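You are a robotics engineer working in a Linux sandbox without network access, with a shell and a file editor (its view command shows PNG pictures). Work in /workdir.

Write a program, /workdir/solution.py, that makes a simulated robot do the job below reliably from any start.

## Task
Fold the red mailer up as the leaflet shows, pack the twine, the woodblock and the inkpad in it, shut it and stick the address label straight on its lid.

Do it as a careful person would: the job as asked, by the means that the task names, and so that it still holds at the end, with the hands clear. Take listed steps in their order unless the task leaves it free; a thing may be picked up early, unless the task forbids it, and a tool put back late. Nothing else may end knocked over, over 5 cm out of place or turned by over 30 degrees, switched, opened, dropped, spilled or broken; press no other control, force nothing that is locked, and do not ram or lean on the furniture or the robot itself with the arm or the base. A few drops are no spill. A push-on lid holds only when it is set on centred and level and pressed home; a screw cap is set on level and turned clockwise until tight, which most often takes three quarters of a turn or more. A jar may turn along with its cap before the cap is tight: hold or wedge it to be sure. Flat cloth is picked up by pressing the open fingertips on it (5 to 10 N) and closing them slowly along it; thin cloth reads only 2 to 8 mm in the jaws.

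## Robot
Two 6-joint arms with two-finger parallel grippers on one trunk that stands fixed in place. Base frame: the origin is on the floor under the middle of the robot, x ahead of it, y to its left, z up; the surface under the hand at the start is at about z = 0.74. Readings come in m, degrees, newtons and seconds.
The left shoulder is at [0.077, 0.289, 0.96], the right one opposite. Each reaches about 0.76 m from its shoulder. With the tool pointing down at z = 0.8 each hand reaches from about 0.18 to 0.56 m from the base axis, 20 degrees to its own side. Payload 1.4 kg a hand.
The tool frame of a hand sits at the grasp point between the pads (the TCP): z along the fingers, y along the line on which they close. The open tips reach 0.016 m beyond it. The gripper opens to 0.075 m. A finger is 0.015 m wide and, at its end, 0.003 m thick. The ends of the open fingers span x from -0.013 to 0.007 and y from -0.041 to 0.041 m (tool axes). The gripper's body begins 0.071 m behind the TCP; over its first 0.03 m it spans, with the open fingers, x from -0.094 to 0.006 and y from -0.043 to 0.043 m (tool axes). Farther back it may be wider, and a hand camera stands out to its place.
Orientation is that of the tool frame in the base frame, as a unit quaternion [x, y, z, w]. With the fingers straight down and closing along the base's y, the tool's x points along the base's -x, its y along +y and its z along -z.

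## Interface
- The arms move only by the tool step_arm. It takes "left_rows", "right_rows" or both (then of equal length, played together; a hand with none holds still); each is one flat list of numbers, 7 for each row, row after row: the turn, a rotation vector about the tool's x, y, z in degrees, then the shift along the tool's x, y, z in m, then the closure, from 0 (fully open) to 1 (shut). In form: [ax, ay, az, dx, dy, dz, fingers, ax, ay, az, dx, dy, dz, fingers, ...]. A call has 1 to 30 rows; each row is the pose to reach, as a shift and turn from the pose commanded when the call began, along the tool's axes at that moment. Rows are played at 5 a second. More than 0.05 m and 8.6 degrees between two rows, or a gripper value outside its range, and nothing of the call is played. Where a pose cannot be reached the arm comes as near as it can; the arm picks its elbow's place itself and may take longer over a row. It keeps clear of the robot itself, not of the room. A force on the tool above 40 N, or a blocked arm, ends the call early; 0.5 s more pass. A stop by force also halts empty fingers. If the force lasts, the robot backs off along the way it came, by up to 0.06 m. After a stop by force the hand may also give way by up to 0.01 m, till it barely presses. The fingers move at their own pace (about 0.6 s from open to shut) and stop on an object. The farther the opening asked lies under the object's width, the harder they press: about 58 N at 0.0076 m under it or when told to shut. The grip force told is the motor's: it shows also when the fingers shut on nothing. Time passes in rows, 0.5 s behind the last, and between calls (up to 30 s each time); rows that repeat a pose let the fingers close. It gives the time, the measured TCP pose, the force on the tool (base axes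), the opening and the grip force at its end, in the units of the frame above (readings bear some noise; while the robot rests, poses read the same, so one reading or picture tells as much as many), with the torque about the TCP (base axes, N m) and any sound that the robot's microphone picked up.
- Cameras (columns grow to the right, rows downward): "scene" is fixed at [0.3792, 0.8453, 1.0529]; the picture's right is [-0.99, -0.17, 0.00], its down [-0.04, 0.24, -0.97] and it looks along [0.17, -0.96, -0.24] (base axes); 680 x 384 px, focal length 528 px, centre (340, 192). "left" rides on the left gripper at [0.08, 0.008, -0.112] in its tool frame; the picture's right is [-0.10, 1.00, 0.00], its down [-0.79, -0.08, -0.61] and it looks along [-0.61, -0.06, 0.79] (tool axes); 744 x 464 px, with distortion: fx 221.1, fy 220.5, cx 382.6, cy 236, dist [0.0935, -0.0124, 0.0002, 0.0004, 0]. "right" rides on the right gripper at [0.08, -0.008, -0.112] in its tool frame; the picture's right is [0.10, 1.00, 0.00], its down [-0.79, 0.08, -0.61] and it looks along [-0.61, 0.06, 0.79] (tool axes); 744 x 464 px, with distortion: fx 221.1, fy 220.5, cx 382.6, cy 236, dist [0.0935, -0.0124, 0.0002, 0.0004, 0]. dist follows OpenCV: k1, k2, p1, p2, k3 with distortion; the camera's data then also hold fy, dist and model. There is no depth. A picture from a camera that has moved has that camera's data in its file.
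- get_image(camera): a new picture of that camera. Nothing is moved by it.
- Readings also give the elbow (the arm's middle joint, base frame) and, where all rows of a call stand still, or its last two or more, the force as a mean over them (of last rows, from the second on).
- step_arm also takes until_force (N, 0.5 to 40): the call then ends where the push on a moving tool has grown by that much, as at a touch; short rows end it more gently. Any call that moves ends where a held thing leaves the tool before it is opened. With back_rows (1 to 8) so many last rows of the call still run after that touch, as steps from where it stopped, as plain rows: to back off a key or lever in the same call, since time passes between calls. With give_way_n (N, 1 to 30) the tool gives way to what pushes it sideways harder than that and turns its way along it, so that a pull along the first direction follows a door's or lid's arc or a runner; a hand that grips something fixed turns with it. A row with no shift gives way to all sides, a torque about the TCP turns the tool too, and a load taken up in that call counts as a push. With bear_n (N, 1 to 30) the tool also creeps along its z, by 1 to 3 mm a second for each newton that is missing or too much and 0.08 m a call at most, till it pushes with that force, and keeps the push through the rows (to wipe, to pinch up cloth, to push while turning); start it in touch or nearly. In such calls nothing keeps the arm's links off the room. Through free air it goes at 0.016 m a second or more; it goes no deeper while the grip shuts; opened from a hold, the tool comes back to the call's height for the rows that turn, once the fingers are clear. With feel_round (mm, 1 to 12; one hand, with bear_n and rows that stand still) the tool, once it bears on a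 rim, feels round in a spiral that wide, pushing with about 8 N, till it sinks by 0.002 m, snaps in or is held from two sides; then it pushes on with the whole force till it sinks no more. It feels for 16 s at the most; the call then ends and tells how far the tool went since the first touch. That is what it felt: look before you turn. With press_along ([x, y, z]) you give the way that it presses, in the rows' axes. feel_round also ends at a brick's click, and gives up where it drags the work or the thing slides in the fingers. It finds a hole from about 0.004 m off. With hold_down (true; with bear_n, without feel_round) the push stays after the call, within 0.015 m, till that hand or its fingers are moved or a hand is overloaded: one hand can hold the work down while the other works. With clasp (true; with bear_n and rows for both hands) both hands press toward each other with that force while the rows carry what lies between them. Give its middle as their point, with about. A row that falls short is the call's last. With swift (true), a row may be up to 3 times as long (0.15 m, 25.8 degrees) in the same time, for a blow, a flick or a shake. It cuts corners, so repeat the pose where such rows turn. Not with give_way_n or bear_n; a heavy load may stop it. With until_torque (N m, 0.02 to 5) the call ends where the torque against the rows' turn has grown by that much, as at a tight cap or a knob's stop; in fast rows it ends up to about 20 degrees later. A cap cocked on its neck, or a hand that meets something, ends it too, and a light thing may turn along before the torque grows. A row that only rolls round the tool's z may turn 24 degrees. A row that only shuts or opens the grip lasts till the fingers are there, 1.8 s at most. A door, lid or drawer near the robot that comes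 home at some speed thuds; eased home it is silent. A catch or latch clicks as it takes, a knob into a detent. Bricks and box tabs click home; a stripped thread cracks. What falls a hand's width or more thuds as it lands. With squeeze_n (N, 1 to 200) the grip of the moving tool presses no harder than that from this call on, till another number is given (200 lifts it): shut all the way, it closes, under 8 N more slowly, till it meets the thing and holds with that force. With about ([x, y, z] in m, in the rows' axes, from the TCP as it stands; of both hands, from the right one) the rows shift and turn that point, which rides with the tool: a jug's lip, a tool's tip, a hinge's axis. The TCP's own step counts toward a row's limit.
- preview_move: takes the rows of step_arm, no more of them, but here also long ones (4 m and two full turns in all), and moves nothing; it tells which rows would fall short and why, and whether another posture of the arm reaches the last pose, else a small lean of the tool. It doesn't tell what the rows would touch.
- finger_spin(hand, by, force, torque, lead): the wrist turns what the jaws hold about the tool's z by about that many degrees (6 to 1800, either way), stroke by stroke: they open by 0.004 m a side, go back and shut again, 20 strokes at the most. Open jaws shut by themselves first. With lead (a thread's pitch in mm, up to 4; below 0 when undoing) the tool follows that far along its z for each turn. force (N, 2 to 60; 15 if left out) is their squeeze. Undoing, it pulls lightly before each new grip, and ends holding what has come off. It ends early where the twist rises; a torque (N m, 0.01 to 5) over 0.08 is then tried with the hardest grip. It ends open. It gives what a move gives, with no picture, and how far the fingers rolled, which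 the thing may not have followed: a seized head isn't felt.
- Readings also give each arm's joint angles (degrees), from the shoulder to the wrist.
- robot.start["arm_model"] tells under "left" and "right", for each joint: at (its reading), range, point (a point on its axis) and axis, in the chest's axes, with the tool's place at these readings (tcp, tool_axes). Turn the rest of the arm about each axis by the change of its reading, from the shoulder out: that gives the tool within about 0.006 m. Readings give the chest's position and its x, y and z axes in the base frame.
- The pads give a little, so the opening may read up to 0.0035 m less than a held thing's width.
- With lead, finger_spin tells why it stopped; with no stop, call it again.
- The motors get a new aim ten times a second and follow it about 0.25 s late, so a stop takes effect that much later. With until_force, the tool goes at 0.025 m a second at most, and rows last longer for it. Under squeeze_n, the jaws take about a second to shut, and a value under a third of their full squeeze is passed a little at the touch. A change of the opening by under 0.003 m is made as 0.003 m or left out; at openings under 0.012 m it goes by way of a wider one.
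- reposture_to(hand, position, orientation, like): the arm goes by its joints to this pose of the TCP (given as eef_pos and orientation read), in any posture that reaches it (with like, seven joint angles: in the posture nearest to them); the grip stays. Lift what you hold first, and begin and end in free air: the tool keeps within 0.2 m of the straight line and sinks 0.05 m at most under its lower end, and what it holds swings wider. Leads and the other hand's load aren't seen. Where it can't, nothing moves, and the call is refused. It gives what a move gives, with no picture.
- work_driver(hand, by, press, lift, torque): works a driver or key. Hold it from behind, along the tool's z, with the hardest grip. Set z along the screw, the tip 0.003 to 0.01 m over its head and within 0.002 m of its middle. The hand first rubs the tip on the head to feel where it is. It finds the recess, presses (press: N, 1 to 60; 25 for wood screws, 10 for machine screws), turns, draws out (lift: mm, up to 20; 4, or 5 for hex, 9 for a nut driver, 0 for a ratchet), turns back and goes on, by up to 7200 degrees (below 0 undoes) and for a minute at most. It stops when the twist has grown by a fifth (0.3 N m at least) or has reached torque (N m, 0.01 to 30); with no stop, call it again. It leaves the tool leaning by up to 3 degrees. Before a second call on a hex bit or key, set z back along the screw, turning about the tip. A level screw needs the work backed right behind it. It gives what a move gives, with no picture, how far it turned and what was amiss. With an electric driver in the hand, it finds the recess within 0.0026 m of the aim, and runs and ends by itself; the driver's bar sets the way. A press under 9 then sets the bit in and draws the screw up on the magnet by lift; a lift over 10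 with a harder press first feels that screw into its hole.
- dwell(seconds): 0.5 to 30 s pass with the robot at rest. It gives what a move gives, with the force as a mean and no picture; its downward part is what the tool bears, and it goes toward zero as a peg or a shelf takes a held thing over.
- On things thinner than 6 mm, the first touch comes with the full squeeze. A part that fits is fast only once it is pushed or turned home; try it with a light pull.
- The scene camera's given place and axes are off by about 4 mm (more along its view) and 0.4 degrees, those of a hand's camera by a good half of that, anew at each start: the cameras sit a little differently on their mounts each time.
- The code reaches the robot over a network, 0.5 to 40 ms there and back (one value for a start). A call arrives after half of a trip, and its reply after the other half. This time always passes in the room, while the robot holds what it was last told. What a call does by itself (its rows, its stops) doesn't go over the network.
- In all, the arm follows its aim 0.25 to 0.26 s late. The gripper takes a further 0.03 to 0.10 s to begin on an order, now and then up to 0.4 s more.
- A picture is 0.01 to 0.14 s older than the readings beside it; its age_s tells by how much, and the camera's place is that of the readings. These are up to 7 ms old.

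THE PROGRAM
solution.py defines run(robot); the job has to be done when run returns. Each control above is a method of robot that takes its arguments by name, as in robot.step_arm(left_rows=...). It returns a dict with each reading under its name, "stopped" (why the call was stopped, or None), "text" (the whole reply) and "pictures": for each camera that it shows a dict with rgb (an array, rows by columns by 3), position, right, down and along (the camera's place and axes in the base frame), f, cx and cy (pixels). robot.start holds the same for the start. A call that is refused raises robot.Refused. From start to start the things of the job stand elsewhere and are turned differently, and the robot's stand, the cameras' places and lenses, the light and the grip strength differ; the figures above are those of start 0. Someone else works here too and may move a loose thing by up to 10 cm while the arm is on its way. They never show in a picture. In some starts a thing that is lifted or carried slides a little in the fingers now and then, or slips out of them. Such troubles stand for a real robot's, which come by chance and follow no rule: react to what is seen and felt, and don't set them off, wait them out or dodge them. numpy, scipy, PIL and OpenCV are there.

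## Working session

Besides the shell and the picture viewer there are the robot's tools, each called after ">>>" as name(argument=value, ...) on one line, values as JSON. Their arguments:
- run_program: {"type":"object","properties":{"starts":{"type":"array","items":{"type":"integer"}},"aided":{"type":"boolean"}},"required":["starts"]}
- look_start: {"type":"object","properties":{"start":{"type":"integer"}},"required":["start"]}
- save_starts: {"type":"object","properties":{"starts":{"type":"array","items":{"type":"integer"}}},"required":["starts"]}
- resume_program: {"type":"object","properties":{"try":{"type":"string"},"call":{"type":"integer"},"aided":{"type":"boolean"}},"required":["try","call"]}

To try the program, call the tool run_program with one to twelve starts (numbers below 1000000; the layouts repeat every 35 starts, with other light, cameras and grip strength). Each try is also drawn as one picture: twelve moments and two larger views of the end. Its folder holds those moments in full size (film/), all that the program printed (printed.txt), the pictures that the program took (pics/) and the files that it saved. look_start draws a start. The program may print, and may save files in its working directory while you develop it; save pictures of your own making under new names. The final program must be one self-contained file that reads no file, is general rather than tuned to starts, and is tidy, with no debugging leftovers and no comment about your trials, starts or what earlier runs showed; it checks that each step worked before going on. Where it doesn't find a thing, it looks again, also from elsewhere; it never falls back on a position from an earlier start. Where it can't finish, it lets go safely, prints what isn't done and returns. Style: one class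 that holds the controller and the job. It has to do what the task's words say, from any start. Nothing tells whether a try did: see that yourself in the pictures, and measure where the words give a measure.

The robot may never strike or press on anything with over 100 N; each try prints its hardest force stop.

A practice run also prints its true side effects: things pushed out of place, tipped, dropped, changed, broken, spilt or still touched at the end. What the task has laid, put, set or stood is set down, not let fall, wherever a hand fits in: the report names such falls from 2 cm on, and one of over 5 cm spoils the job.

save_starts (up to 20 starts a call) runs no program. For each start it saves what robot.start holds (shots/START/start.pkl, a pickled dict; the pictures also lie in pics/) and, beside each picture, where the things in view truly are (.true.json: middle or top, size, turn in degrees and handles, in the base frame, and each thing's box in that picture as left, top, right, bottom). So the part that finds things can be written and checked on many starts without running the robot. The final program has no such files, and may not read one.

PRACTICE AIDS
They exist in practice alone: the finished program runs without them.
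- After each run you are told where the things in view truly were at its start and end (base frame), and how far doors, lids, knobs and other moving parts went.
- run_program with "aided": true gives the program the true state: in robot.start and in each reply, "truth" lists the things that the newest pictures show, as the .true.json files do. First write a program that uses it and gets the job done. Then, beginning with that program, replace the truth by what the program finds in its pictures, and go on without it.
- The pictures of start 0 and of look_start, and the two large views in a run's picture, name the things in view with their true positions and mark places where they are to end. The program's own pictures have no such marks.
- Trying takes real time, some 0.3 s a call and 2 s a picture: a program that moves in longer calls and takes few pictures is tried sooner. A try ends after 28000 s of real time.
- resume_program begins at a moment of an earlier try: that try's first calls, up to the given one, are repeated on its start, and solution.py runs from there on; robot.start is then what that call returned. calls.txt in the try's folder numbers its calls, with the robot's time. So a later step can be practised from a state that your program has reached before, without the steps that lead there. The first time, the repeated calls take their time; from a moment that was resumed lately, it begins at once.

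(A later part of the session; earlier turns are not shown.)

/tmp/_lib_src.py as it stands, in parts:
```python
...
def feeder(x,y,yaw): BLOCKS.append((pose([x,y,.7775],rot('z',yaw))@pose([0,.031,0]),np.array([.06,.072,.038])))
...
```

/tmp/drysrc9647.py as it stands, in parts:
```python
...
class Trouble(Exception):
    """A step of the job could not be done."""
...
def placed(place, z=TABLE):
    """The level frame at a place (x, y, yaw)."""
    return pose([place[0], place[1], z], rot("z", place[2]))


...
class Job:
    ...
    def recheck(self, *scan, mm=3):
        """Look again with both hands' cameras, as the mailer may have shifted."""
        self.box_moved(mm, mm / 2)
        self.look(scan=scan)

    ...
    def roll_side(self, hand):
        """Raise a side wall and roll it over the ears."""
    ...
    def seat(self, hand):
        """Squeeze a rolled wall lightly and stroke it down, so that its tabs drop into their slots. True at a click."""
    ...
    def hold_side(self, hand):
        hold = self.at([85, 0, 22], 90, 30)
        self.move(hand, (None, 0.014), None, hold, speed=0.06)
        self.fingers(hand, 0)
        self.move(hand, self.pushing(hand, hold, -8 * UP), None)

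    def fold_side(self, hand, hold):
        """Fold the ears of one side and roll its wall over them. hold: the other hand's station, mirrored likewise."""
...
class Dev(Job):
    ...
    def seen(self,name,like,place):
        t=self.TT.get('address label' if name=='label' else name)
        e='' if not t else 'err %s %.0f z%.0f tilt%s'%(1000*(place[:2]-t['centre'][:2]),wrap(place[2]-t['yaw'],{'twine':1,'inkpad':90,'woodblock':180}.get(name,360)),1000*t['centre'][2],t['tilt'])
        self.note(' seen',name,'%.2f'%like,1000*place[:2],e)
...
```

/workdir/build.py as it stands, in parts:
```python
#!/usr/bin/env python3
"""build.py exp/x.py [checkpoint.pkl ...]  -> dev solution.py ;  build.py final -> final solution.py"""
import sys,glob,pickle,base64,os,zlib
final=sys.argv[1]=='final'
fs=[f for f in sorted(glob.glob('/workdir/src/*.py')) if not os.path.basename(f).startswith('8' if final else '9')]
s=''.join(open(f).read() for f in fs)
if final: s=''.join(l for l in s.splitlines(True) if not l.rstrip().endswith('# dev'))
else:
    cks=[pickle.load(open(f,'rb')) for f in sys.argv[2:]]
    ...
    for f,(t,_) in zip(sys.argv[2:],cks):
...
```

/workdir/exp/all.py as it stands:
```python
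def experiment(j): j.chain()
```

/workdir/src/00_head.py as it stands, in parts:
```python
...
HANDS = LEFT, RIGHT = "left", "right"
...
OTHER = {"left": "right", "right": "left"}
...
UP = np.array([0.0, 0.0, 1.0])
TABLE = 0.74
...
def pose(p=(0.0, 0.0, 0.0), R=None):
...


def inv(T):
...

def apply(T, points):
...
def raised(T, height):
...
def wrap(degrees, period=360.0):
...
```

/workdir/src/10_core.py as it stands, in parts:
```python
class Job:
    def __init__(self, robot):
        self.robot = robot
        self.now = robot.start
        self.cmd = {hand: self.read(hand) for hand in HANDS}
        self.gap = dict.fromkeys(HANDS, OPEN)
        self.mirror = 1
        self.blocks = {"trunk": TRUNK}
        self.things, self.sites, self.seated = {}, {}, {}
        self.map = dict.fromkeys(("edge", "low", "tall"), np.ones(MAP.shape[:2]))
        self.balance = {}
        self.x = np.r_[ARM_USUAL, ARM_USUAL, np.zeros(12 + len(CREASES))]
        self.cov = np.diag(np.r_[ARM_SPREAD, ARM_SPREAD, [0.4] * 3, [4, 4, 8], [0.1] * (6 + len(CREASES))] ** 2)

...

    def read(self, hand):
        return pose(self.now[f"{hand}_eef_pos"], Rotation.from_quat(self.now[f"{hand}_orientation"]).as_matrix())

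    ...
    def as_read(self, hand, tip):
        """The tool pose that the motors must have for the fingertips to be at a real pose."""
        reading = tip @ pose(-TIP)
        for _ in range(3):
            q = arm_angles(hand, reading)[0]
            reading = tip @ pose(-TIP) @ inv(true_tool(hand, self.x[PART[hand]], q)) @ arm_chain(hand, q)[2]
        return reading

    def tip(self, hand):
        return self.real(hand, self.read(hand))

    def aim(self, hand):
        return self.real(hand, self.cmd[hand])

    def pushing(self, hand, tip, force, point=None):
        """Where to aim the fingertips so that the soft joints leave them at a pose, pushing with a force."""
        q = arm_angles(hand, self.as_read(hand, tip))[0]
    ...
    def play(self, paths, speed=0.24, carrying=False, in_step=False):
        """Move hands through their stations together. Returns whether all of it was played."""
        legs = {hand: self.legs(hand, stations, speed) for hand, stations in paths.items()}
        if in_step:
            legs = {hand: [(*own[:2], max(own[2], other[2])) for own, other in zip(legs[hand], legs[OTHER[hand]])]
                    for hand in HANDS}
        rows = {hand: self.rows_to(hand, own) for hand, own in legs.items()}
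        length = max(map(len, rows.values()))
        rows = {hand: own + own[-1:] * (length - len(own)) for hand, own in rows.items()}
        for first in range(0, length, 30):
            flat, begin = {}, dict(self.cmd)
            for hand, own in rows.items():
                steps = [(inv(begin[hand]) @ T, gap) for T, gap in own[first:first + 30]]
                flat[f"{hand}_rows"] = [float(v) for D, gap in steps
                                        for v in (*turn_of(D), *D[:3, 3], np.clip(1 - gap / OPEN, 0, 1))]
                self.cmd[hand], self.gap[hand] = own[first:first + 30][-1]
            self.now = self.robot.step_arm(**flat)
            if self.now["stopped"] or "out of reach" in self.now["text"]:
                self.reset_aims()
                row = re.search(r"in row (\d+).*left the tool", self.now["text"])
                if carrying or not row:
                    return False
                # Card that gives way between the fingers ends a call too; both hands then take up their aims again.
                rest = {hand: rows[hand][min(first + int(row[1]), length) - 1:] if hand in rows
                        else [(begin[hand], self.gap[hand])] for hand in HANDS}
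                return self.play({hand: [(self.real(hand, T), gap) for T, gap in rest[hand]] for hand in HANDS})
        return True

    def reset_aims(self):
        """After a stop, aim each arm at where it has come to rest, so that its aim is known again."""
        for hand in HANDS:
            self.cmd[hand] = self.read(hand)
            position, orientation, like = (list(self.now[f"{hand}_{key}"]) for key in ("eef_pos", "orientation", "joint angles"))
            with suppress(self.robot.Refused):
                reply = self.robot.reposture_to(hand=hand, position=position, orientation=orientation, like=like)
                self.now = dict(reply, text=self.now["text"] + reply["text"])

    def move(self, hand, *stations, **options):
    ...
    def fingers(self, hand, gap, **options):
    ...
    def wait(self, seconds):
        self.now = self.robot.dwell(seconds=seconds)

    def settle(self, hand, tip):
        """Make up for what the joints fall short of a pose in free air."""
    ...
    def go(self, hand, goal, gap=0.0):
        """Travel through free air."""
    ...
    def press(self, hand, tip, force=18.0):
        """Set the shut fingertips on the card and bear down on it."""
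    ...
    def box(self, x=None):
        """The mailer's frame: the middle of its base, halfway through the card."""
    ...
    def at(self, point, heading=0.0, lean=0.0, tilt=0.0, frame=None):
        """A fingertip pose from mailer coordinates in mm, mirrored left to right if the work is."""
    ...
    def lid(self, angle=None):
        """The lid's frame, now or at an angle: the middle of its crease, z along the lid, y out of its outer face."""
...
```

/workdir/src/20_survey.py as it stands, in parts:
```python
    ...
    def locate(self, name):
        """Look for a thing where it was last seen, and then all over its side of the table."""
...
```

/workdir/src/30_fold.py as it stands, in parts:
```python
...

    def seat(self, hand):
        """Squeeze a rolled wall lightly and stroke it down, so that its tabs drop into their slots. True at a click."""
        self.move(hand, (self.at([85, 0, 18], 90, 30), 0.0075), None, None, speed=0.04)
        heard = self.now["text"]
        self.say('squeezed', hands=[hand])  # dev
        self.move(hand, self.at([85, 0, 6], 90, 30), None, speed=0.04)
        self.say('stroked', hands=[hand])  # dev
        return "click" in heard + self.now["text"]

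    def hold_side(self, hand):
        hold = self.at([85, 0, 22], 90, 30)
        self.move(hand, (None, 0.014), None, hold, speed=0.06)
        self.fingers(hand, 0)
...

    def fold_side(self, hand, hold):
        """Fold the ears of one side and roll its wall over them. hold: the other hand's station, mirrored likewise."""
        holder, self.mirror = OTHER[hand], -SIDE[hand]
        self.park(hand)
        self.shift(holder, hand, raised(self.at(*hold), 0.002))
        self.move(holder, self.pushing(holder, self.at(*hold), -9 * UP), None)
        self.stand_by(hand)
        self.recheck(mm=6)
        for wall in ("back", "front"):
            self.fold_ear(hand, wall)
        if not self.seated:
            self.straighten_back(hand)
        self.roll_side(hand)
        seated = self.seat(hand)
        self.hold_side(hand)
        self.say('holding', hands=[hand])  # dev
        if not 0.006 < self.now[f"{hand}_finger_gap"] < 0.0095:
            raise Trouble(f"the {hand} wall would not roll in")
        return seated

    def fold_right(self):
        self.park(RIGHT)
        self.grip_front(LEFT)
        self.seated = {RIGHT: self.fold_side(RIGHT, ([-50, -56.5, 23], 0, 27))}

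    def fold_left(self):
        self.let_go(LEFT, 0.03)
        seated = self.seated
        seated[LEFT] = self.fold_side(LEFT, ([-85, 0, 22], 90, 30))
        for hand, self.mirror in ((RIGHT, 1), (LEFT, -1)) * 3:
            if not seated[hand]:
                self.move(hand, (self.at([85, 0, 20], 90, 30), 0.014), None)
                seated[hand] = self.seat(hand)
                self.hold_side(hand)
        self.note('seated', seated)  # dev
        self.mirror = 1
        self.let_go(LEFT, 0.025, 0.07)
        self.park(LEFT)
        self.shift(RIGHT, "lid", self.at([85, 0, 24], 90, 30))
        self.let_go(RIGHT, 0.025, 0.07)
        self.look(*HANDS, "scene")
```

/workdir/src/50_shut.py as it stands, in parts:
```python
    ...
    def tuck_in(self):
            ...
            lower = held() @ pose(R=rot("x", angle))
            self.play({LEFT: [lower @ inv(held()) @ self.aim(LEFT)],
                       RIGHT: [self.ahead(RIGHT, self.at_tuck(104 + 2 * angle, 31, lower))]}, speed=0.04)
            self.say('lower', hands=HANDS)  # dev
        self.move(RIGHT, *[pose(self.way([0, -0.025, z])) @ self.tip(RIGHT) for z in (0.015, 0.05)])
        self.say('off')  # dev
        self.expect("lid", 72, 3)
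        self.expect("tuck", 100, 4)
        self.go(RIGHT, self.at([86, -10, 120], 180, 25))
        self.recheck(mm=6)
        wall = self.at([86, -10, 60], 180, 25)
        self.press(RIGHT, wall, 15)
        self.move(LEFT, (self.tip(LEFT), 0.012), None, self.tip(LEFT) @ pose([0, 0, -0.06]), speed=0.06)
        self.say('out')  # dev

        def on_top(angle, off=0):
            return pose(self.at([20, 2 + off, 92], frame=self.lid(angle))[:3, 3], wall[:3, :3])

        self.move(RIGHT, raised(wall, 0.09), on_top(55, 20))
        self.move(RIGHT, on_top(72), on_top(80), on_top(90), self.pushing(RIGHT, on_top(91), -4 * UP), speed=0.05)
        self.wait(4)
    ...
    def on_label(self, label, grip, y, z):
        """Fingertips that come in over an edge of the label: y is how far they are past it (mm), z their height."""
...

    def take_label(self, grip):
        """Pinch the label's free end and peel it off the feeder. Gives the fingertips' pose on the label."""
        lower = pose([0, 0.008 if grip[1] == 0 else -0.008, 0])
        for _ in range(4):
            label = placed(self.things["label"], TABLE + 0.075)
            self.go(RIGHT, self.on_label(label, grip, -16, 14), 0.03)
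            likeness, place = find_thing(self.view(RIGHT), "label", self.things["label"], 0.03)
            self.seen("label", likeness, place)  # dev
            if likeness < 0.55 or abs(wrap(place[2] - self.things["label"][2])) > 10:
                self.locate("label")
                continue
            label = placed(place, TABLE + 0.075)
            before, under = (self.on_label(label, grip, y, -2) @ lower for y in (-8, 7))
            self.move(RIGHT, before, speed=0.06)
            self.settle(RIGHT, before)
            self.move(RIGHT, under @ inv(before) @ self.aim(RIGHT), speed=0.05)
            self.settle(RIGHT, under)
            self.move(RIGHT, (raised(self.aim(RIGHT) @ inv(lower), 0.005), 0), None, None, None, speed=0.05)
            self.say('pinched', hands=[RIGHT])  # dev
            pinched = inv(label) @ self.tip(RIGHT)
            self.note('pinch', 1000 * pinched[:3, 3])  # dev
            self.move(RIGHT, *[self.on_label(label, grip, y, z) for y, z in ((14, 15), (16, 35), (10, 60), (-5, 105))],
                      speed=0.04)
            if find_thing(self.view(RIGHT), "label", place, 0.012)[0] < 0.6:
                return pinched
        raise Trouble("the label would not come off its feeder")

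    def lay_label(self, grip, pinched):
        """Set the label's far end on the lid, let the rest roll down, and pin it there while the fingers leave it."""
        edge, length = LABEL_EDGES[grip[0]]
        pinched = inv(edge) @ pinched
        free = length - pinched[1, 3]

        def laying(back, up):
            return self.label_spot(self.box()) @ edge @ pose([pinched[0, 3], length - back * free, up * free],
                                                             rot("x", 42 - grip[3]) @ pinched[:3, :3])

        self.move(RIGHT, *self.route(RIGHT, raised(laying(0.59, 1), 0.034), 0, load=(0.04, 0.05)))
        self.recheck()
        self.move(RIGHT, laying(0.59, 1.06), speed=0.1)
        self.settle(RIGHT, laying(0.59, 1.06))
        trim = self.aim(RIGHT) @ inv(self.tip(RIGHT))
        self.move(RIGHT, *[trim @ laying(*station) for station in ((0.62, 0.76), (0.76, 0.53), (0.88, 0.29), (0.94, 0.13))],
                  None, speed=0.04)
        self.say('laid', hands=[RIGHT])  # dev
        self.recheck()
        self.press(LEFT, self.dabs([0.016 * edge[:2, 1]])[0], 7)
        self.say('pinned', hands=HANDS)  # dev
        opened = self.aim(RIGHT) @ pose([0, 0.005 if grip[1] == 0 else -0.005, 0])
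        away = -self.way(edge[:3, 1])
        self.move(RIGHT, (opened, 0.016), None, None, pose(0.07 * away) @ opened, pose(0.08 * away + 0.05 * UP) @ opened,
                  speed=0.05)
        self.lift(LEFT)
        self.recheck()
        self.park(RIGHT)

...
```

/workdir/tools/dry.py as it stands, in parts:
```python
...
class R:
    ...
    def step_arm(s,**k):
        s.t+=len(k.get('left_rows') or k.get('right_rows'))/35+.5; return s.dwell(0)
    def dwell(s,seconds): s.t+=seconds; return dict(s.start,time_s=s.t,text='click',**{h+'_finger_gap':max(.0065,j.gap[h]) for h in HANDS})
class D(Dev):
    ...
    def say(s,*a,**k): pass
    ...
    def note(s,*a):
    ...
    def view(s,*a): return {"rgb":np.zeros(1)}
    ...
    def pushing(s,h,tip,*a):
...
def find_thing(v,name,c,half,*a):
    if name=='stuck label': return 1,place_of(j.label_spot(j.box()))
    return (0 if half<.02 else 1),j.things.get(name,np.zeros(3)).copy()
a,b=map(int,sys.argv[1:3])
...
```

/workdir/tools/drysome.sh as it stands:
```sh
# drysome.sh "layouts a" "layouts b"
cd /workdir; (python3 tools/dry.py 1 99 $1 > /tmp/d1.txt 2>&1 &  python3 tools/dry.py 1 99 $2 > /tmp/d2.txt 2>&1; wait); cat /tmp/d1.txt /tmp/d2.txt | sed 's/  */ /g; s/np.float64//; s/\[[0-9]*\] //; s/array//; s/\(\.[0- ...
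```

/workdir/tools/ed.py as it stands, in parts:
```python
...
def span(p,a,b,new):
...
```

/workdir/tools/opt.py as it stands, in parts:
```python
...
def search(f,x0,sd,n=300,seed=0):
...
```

```bash
cd /workdir; python3 - <<'E'
from tools.ed import *
sub('10_core',
("        self.things, self.sites, self.seated = {}, {}, {}\n","        self.things, self.sites, self.seated = {}, {}, {}\n        self.clicks = 0\n"),
("    def read(self, hand):","""    def take(self, reply):
        \"\"\"Keep a reply's readings, and count the clicks of tabs that go home.\"\"\"
        self.now = reply
        self.clicks += reply["text"].count("click")

    def read(self, hand):"""),
("            self.now = self.robot.step_arm(**flat)\n","            self.take(self.robot.step_arm(**flat))\n"),
("""                self.reset_aims()
                row = re.search(r"in row (\\d+).*left the tool", self.now["text"])
""","""                row = re.search(r"in row (\\d+).*left the tool", self.now["text"])
                self.reset_aims()
"""),
("""            position, orientation, like = (list(self.now[f"{hand}_{key}"]) for key in ("eef_pos", "orientation", "joint angles"))
            with suppress(self.robot.Refused):
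                reply = self.robot.reposture_to(hand=hand, position=position, orientation=orientation, like=like)
                self.now = dict(reply, text=self.now["text"] + reply["text"])
""","""            point, turn, like = (list(self.now[f"{hand}_{key}"]) for key in ("eef_pos", "orientation", "joint angles"))
            with suppress(self.robot.Refused):
                self.take(self.robot.reposture_to(hand=hand, position=point, orientation=turn, like=like))
"""),
("        self.now = self.robot.dwell(seconds=seconds)","        self.take(self.robot.dwell(seconds=seconds))"))
span('30_fold','    def seat(self, hand):','    def fold_side(','''    def seat(self, hand):
        """Squeeze a rolled wall lightly and stroke it down, so that its tabs drop into their slots; then hold it."""
        self.move(hand, (self.at([85, 0, 18], 90, 30), 0.0075), None, None, speed=0.04)
        self.say('squeezed', hands=[hand])  # dev
        self.move(hand, self.at([85, 0, 6], 90, 30), None, speed=0.04)
        self.say('stroked', hands=[hand])  # dev
        hold = self.at([85, 0, 22], 90, 30)
        self.move(hand, (None, 0.014), None, hold, speed=0.06)
        self.fingers(hand, 0)
        self.move(hand, self.pushing(hand, hold, -8 * UP), None)

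''')
sub('30_fold',
("""        self.roll_side(hand)
        seated = self.seat(hand)
        self.hold_side(hand)
""","""        before = self.clicks
        self.roll_side(hand)
        self.seat(hand)
"""),
("""            raise Trouble(f"the {hand} wall would not roll in")
        return seated
""","""            raise Trouble(f"the {hand} wall would not roll in")
        self.seated = {holder: before, hand: self.clicks - before}
"""),
("        self.seated = {RIGHT: self.fold_side(RIGHT, ([-50, -56.5, 23], 0, 27))}","        self.fold_side(RIGHT, ([-50, -56.5, 23], 0, 27))"),
("""        seated = self.seated
        seated[LEFT] = self.fold_side(LEFT, ([-85, 0, 22], 90, 30))
        for hand, self.mirror in ((RIGHT, 1), (LEFT, -1)) * 3:
            if not seated[hand]:
                self.move(hand, (self.at([85, 0, 20], 90, 30), 0.014), None)
                seated[hand] = self.seat(hand)
                self.hold_side(hand)
        self.note('seated', seated)  # dev
""","""        self.fold_side(LEFT, ([-85, 0, 22], 90, 30))
        for hand, self.mirror in ((RIGHT, 1), (LEFT, -1)) * 7:
            if self.clicks < 4 and self.seated[hand] < 2:
                self.move(hand, (self.at([85, 0, 20], 90, 30), 0.014), None)
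                self.seat(hand)
                self.seated[hand] = self.clicks - self.seated[OTHER[hand]]
        self.note('seated', self.seated)  # dev
        if self.clicks < 4:
            raise Trouble("the tabs of the side walls would not click home")
"""))
span('50_shut','''        self.go(RIGHT, self.at([86, -10, 120], 180, 25))''','''        def on_top(angle''','''        for _ in range(3):
            self.go(RIGHT, self.at([105, -25, 110], 90, 20, 20))
            self.recheck(mm=6)
            if apply(inv(self.box()), self.tip(LEFT)[:3, 3])[0] < -0.092:
                break
            self.move(RIGHT, self.at([88, -10, 72], 90, 20, 20))
            self.press(RIGHT, self.at([85, -10, 60], 90, 20, 20))
            self.say('wall', hands=HANDS)  # dev
            self.move(LEFT, (self.tip(LEFT), 0.012), None, self.tip(LEFT) @ pose([0, 0, -0.06]), speed=0.06)
            self.say('out', hands=HANDS)  # dev
            self.move(RIGHT, self.tip(RIGHT) @ pose([0, 0, -0.03]))

''')
sub('50_shut',
("""            return pose(self.at([20, 2 + off, 92], frame=self.lid(angle))[:3, 3], wall[:3, :3])

        self.move(RIGHT, raised(wall, 0.09), on_top(55, 20))
""","""            return pose(self.at([20, 2 + off, 92], frame=self.lid(angle))[:3, 3], above[:3, :3])

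        above = self.at([95, -20, 150], 90, 20, 20)
        self.move(RIGHT, above, on_top(55, 20))
"""))
span('50_shut','    def take_label(','    def lay_label(','''    def take_label(self, grip):
        """Pinch the label's free end and peel it off the feeder. Gives the fingertips' pose on the label.

        The label is too thin to show in the fingers' gap, but they press harder on it than on each other."""
        lower = pose([0, 0.008 if grip[1] == 0 else -0.008, 0])
        self.fingers(RIGHT, 0)
        self.wait(0.5)
        empty = 1.14 * self.now["right_grip_force"]
        for attempt, depth in enumerate((9, 9, 12, 12, 7, 7)):
            place = self.things["label"]
            before = self.on_label(placed(place, TABLE + 0.075), grip, -16, 14)
            self.go(RIGHT, before @ pose([0, 0, -0.03 * (grip[0] != 0)]), 0.03)
            likeness, found = find_thing(self.view(RIGHT), "label", place, 0.012)
            self.seen("label", likeness, found)  # dev
            if likeness > 0.6 and abs(wrap(found[2] - place[2])) < 10:
                place = found
            elif attempt % 2 == 0:
                self.locate("label")
                continue
            label = placed(place, TABLE + 0.075)
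            before, under = (self.on_label(label, grip, y, -2) @ lower for y in (-8, depth))
            self.move(RIGHT, before, speed=0.06)
            self.settle(RIGHT, before)
            self.move(RIGHT, under @ inv(before) @ self.aim(RIGHT), speed=0.05)
            self.settle(RIGHT, under)
            self.move(RIGHT, (raised(self.aim(RIGHT) @ inv(lower), 0.005), 0), None, None, None, speed=0.05)
            self.say('pinched', hands=[RIGHT])  # dev
            pinched = inv(label) @ self.tip(RIGHT)
            self.note('pinch', 1000 * pinched[:3, 3], '%.0f' % empty)  # dev
            self.move(RIGHT, *[self.on_label(label, grip, y, z) for y, z in ((14, 15), (16, 35), (10, 60), (-5, 105))],
                      speed=0.04)
            self.say('peeled', hands=[RIGHT])  # dev
            if self.now["right_grip_force"] > empty:
                return pinched
        raise Trouble("the label would not come off its feeder")

''')
s=open('tools/dry.py').read()
s=s.replace("text='click',**{","text='click' if j.seated else '',right_grip_force=s.t**30,**{").replace("return (0 if half<.02 else 1)","return (0 if half<.02 and name!='label' else 1)")
open('tools/dry.py','w').write(s)
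E
time bash tools/drysome.sh "0 33 9" "4 20 8"
```

```text
 0 w label plan ((0.017), (0, 0, 0, 45), ([0, 0, -65])) 
 33 site [390 -120 1] -0.022 t(room-0.001) i(room0.017) w(room-0.000) t-drag drag twine 0.006 t i-drag drag inkpad -0.015 EXC pack the inkpad Trouble('there is no free way for the left hand') ['drag: ', 'go: ', 'route: '] 
 9 i w-drag drag woodblock 0.034 w 
 4 i label plan ((0.006), (90, 0, -10, 38), ([0, -0, -105])) REACH right [-47 23 102 90 70 -50] -2.211 take_label<stick_label 
 20 i t w label plan ((-0.002), (90, 0, -10, 38), ([0, -0, -105])) REACH right [-61 31 89 94 71 -50] -6.459 take_label<stick_label 
 8 t i-drag drag inkpad 0.039 i label plan ((0.017), (0, 0, 0, 45), ([0, 0, -65])) 
real	2m34.659s
user	4m25.106s
sys	0m1.844s
```

```bash
cd /workdir; cp -r src bak/src_068; python3 build.py exp/all.py
```

```text
(no output)
```

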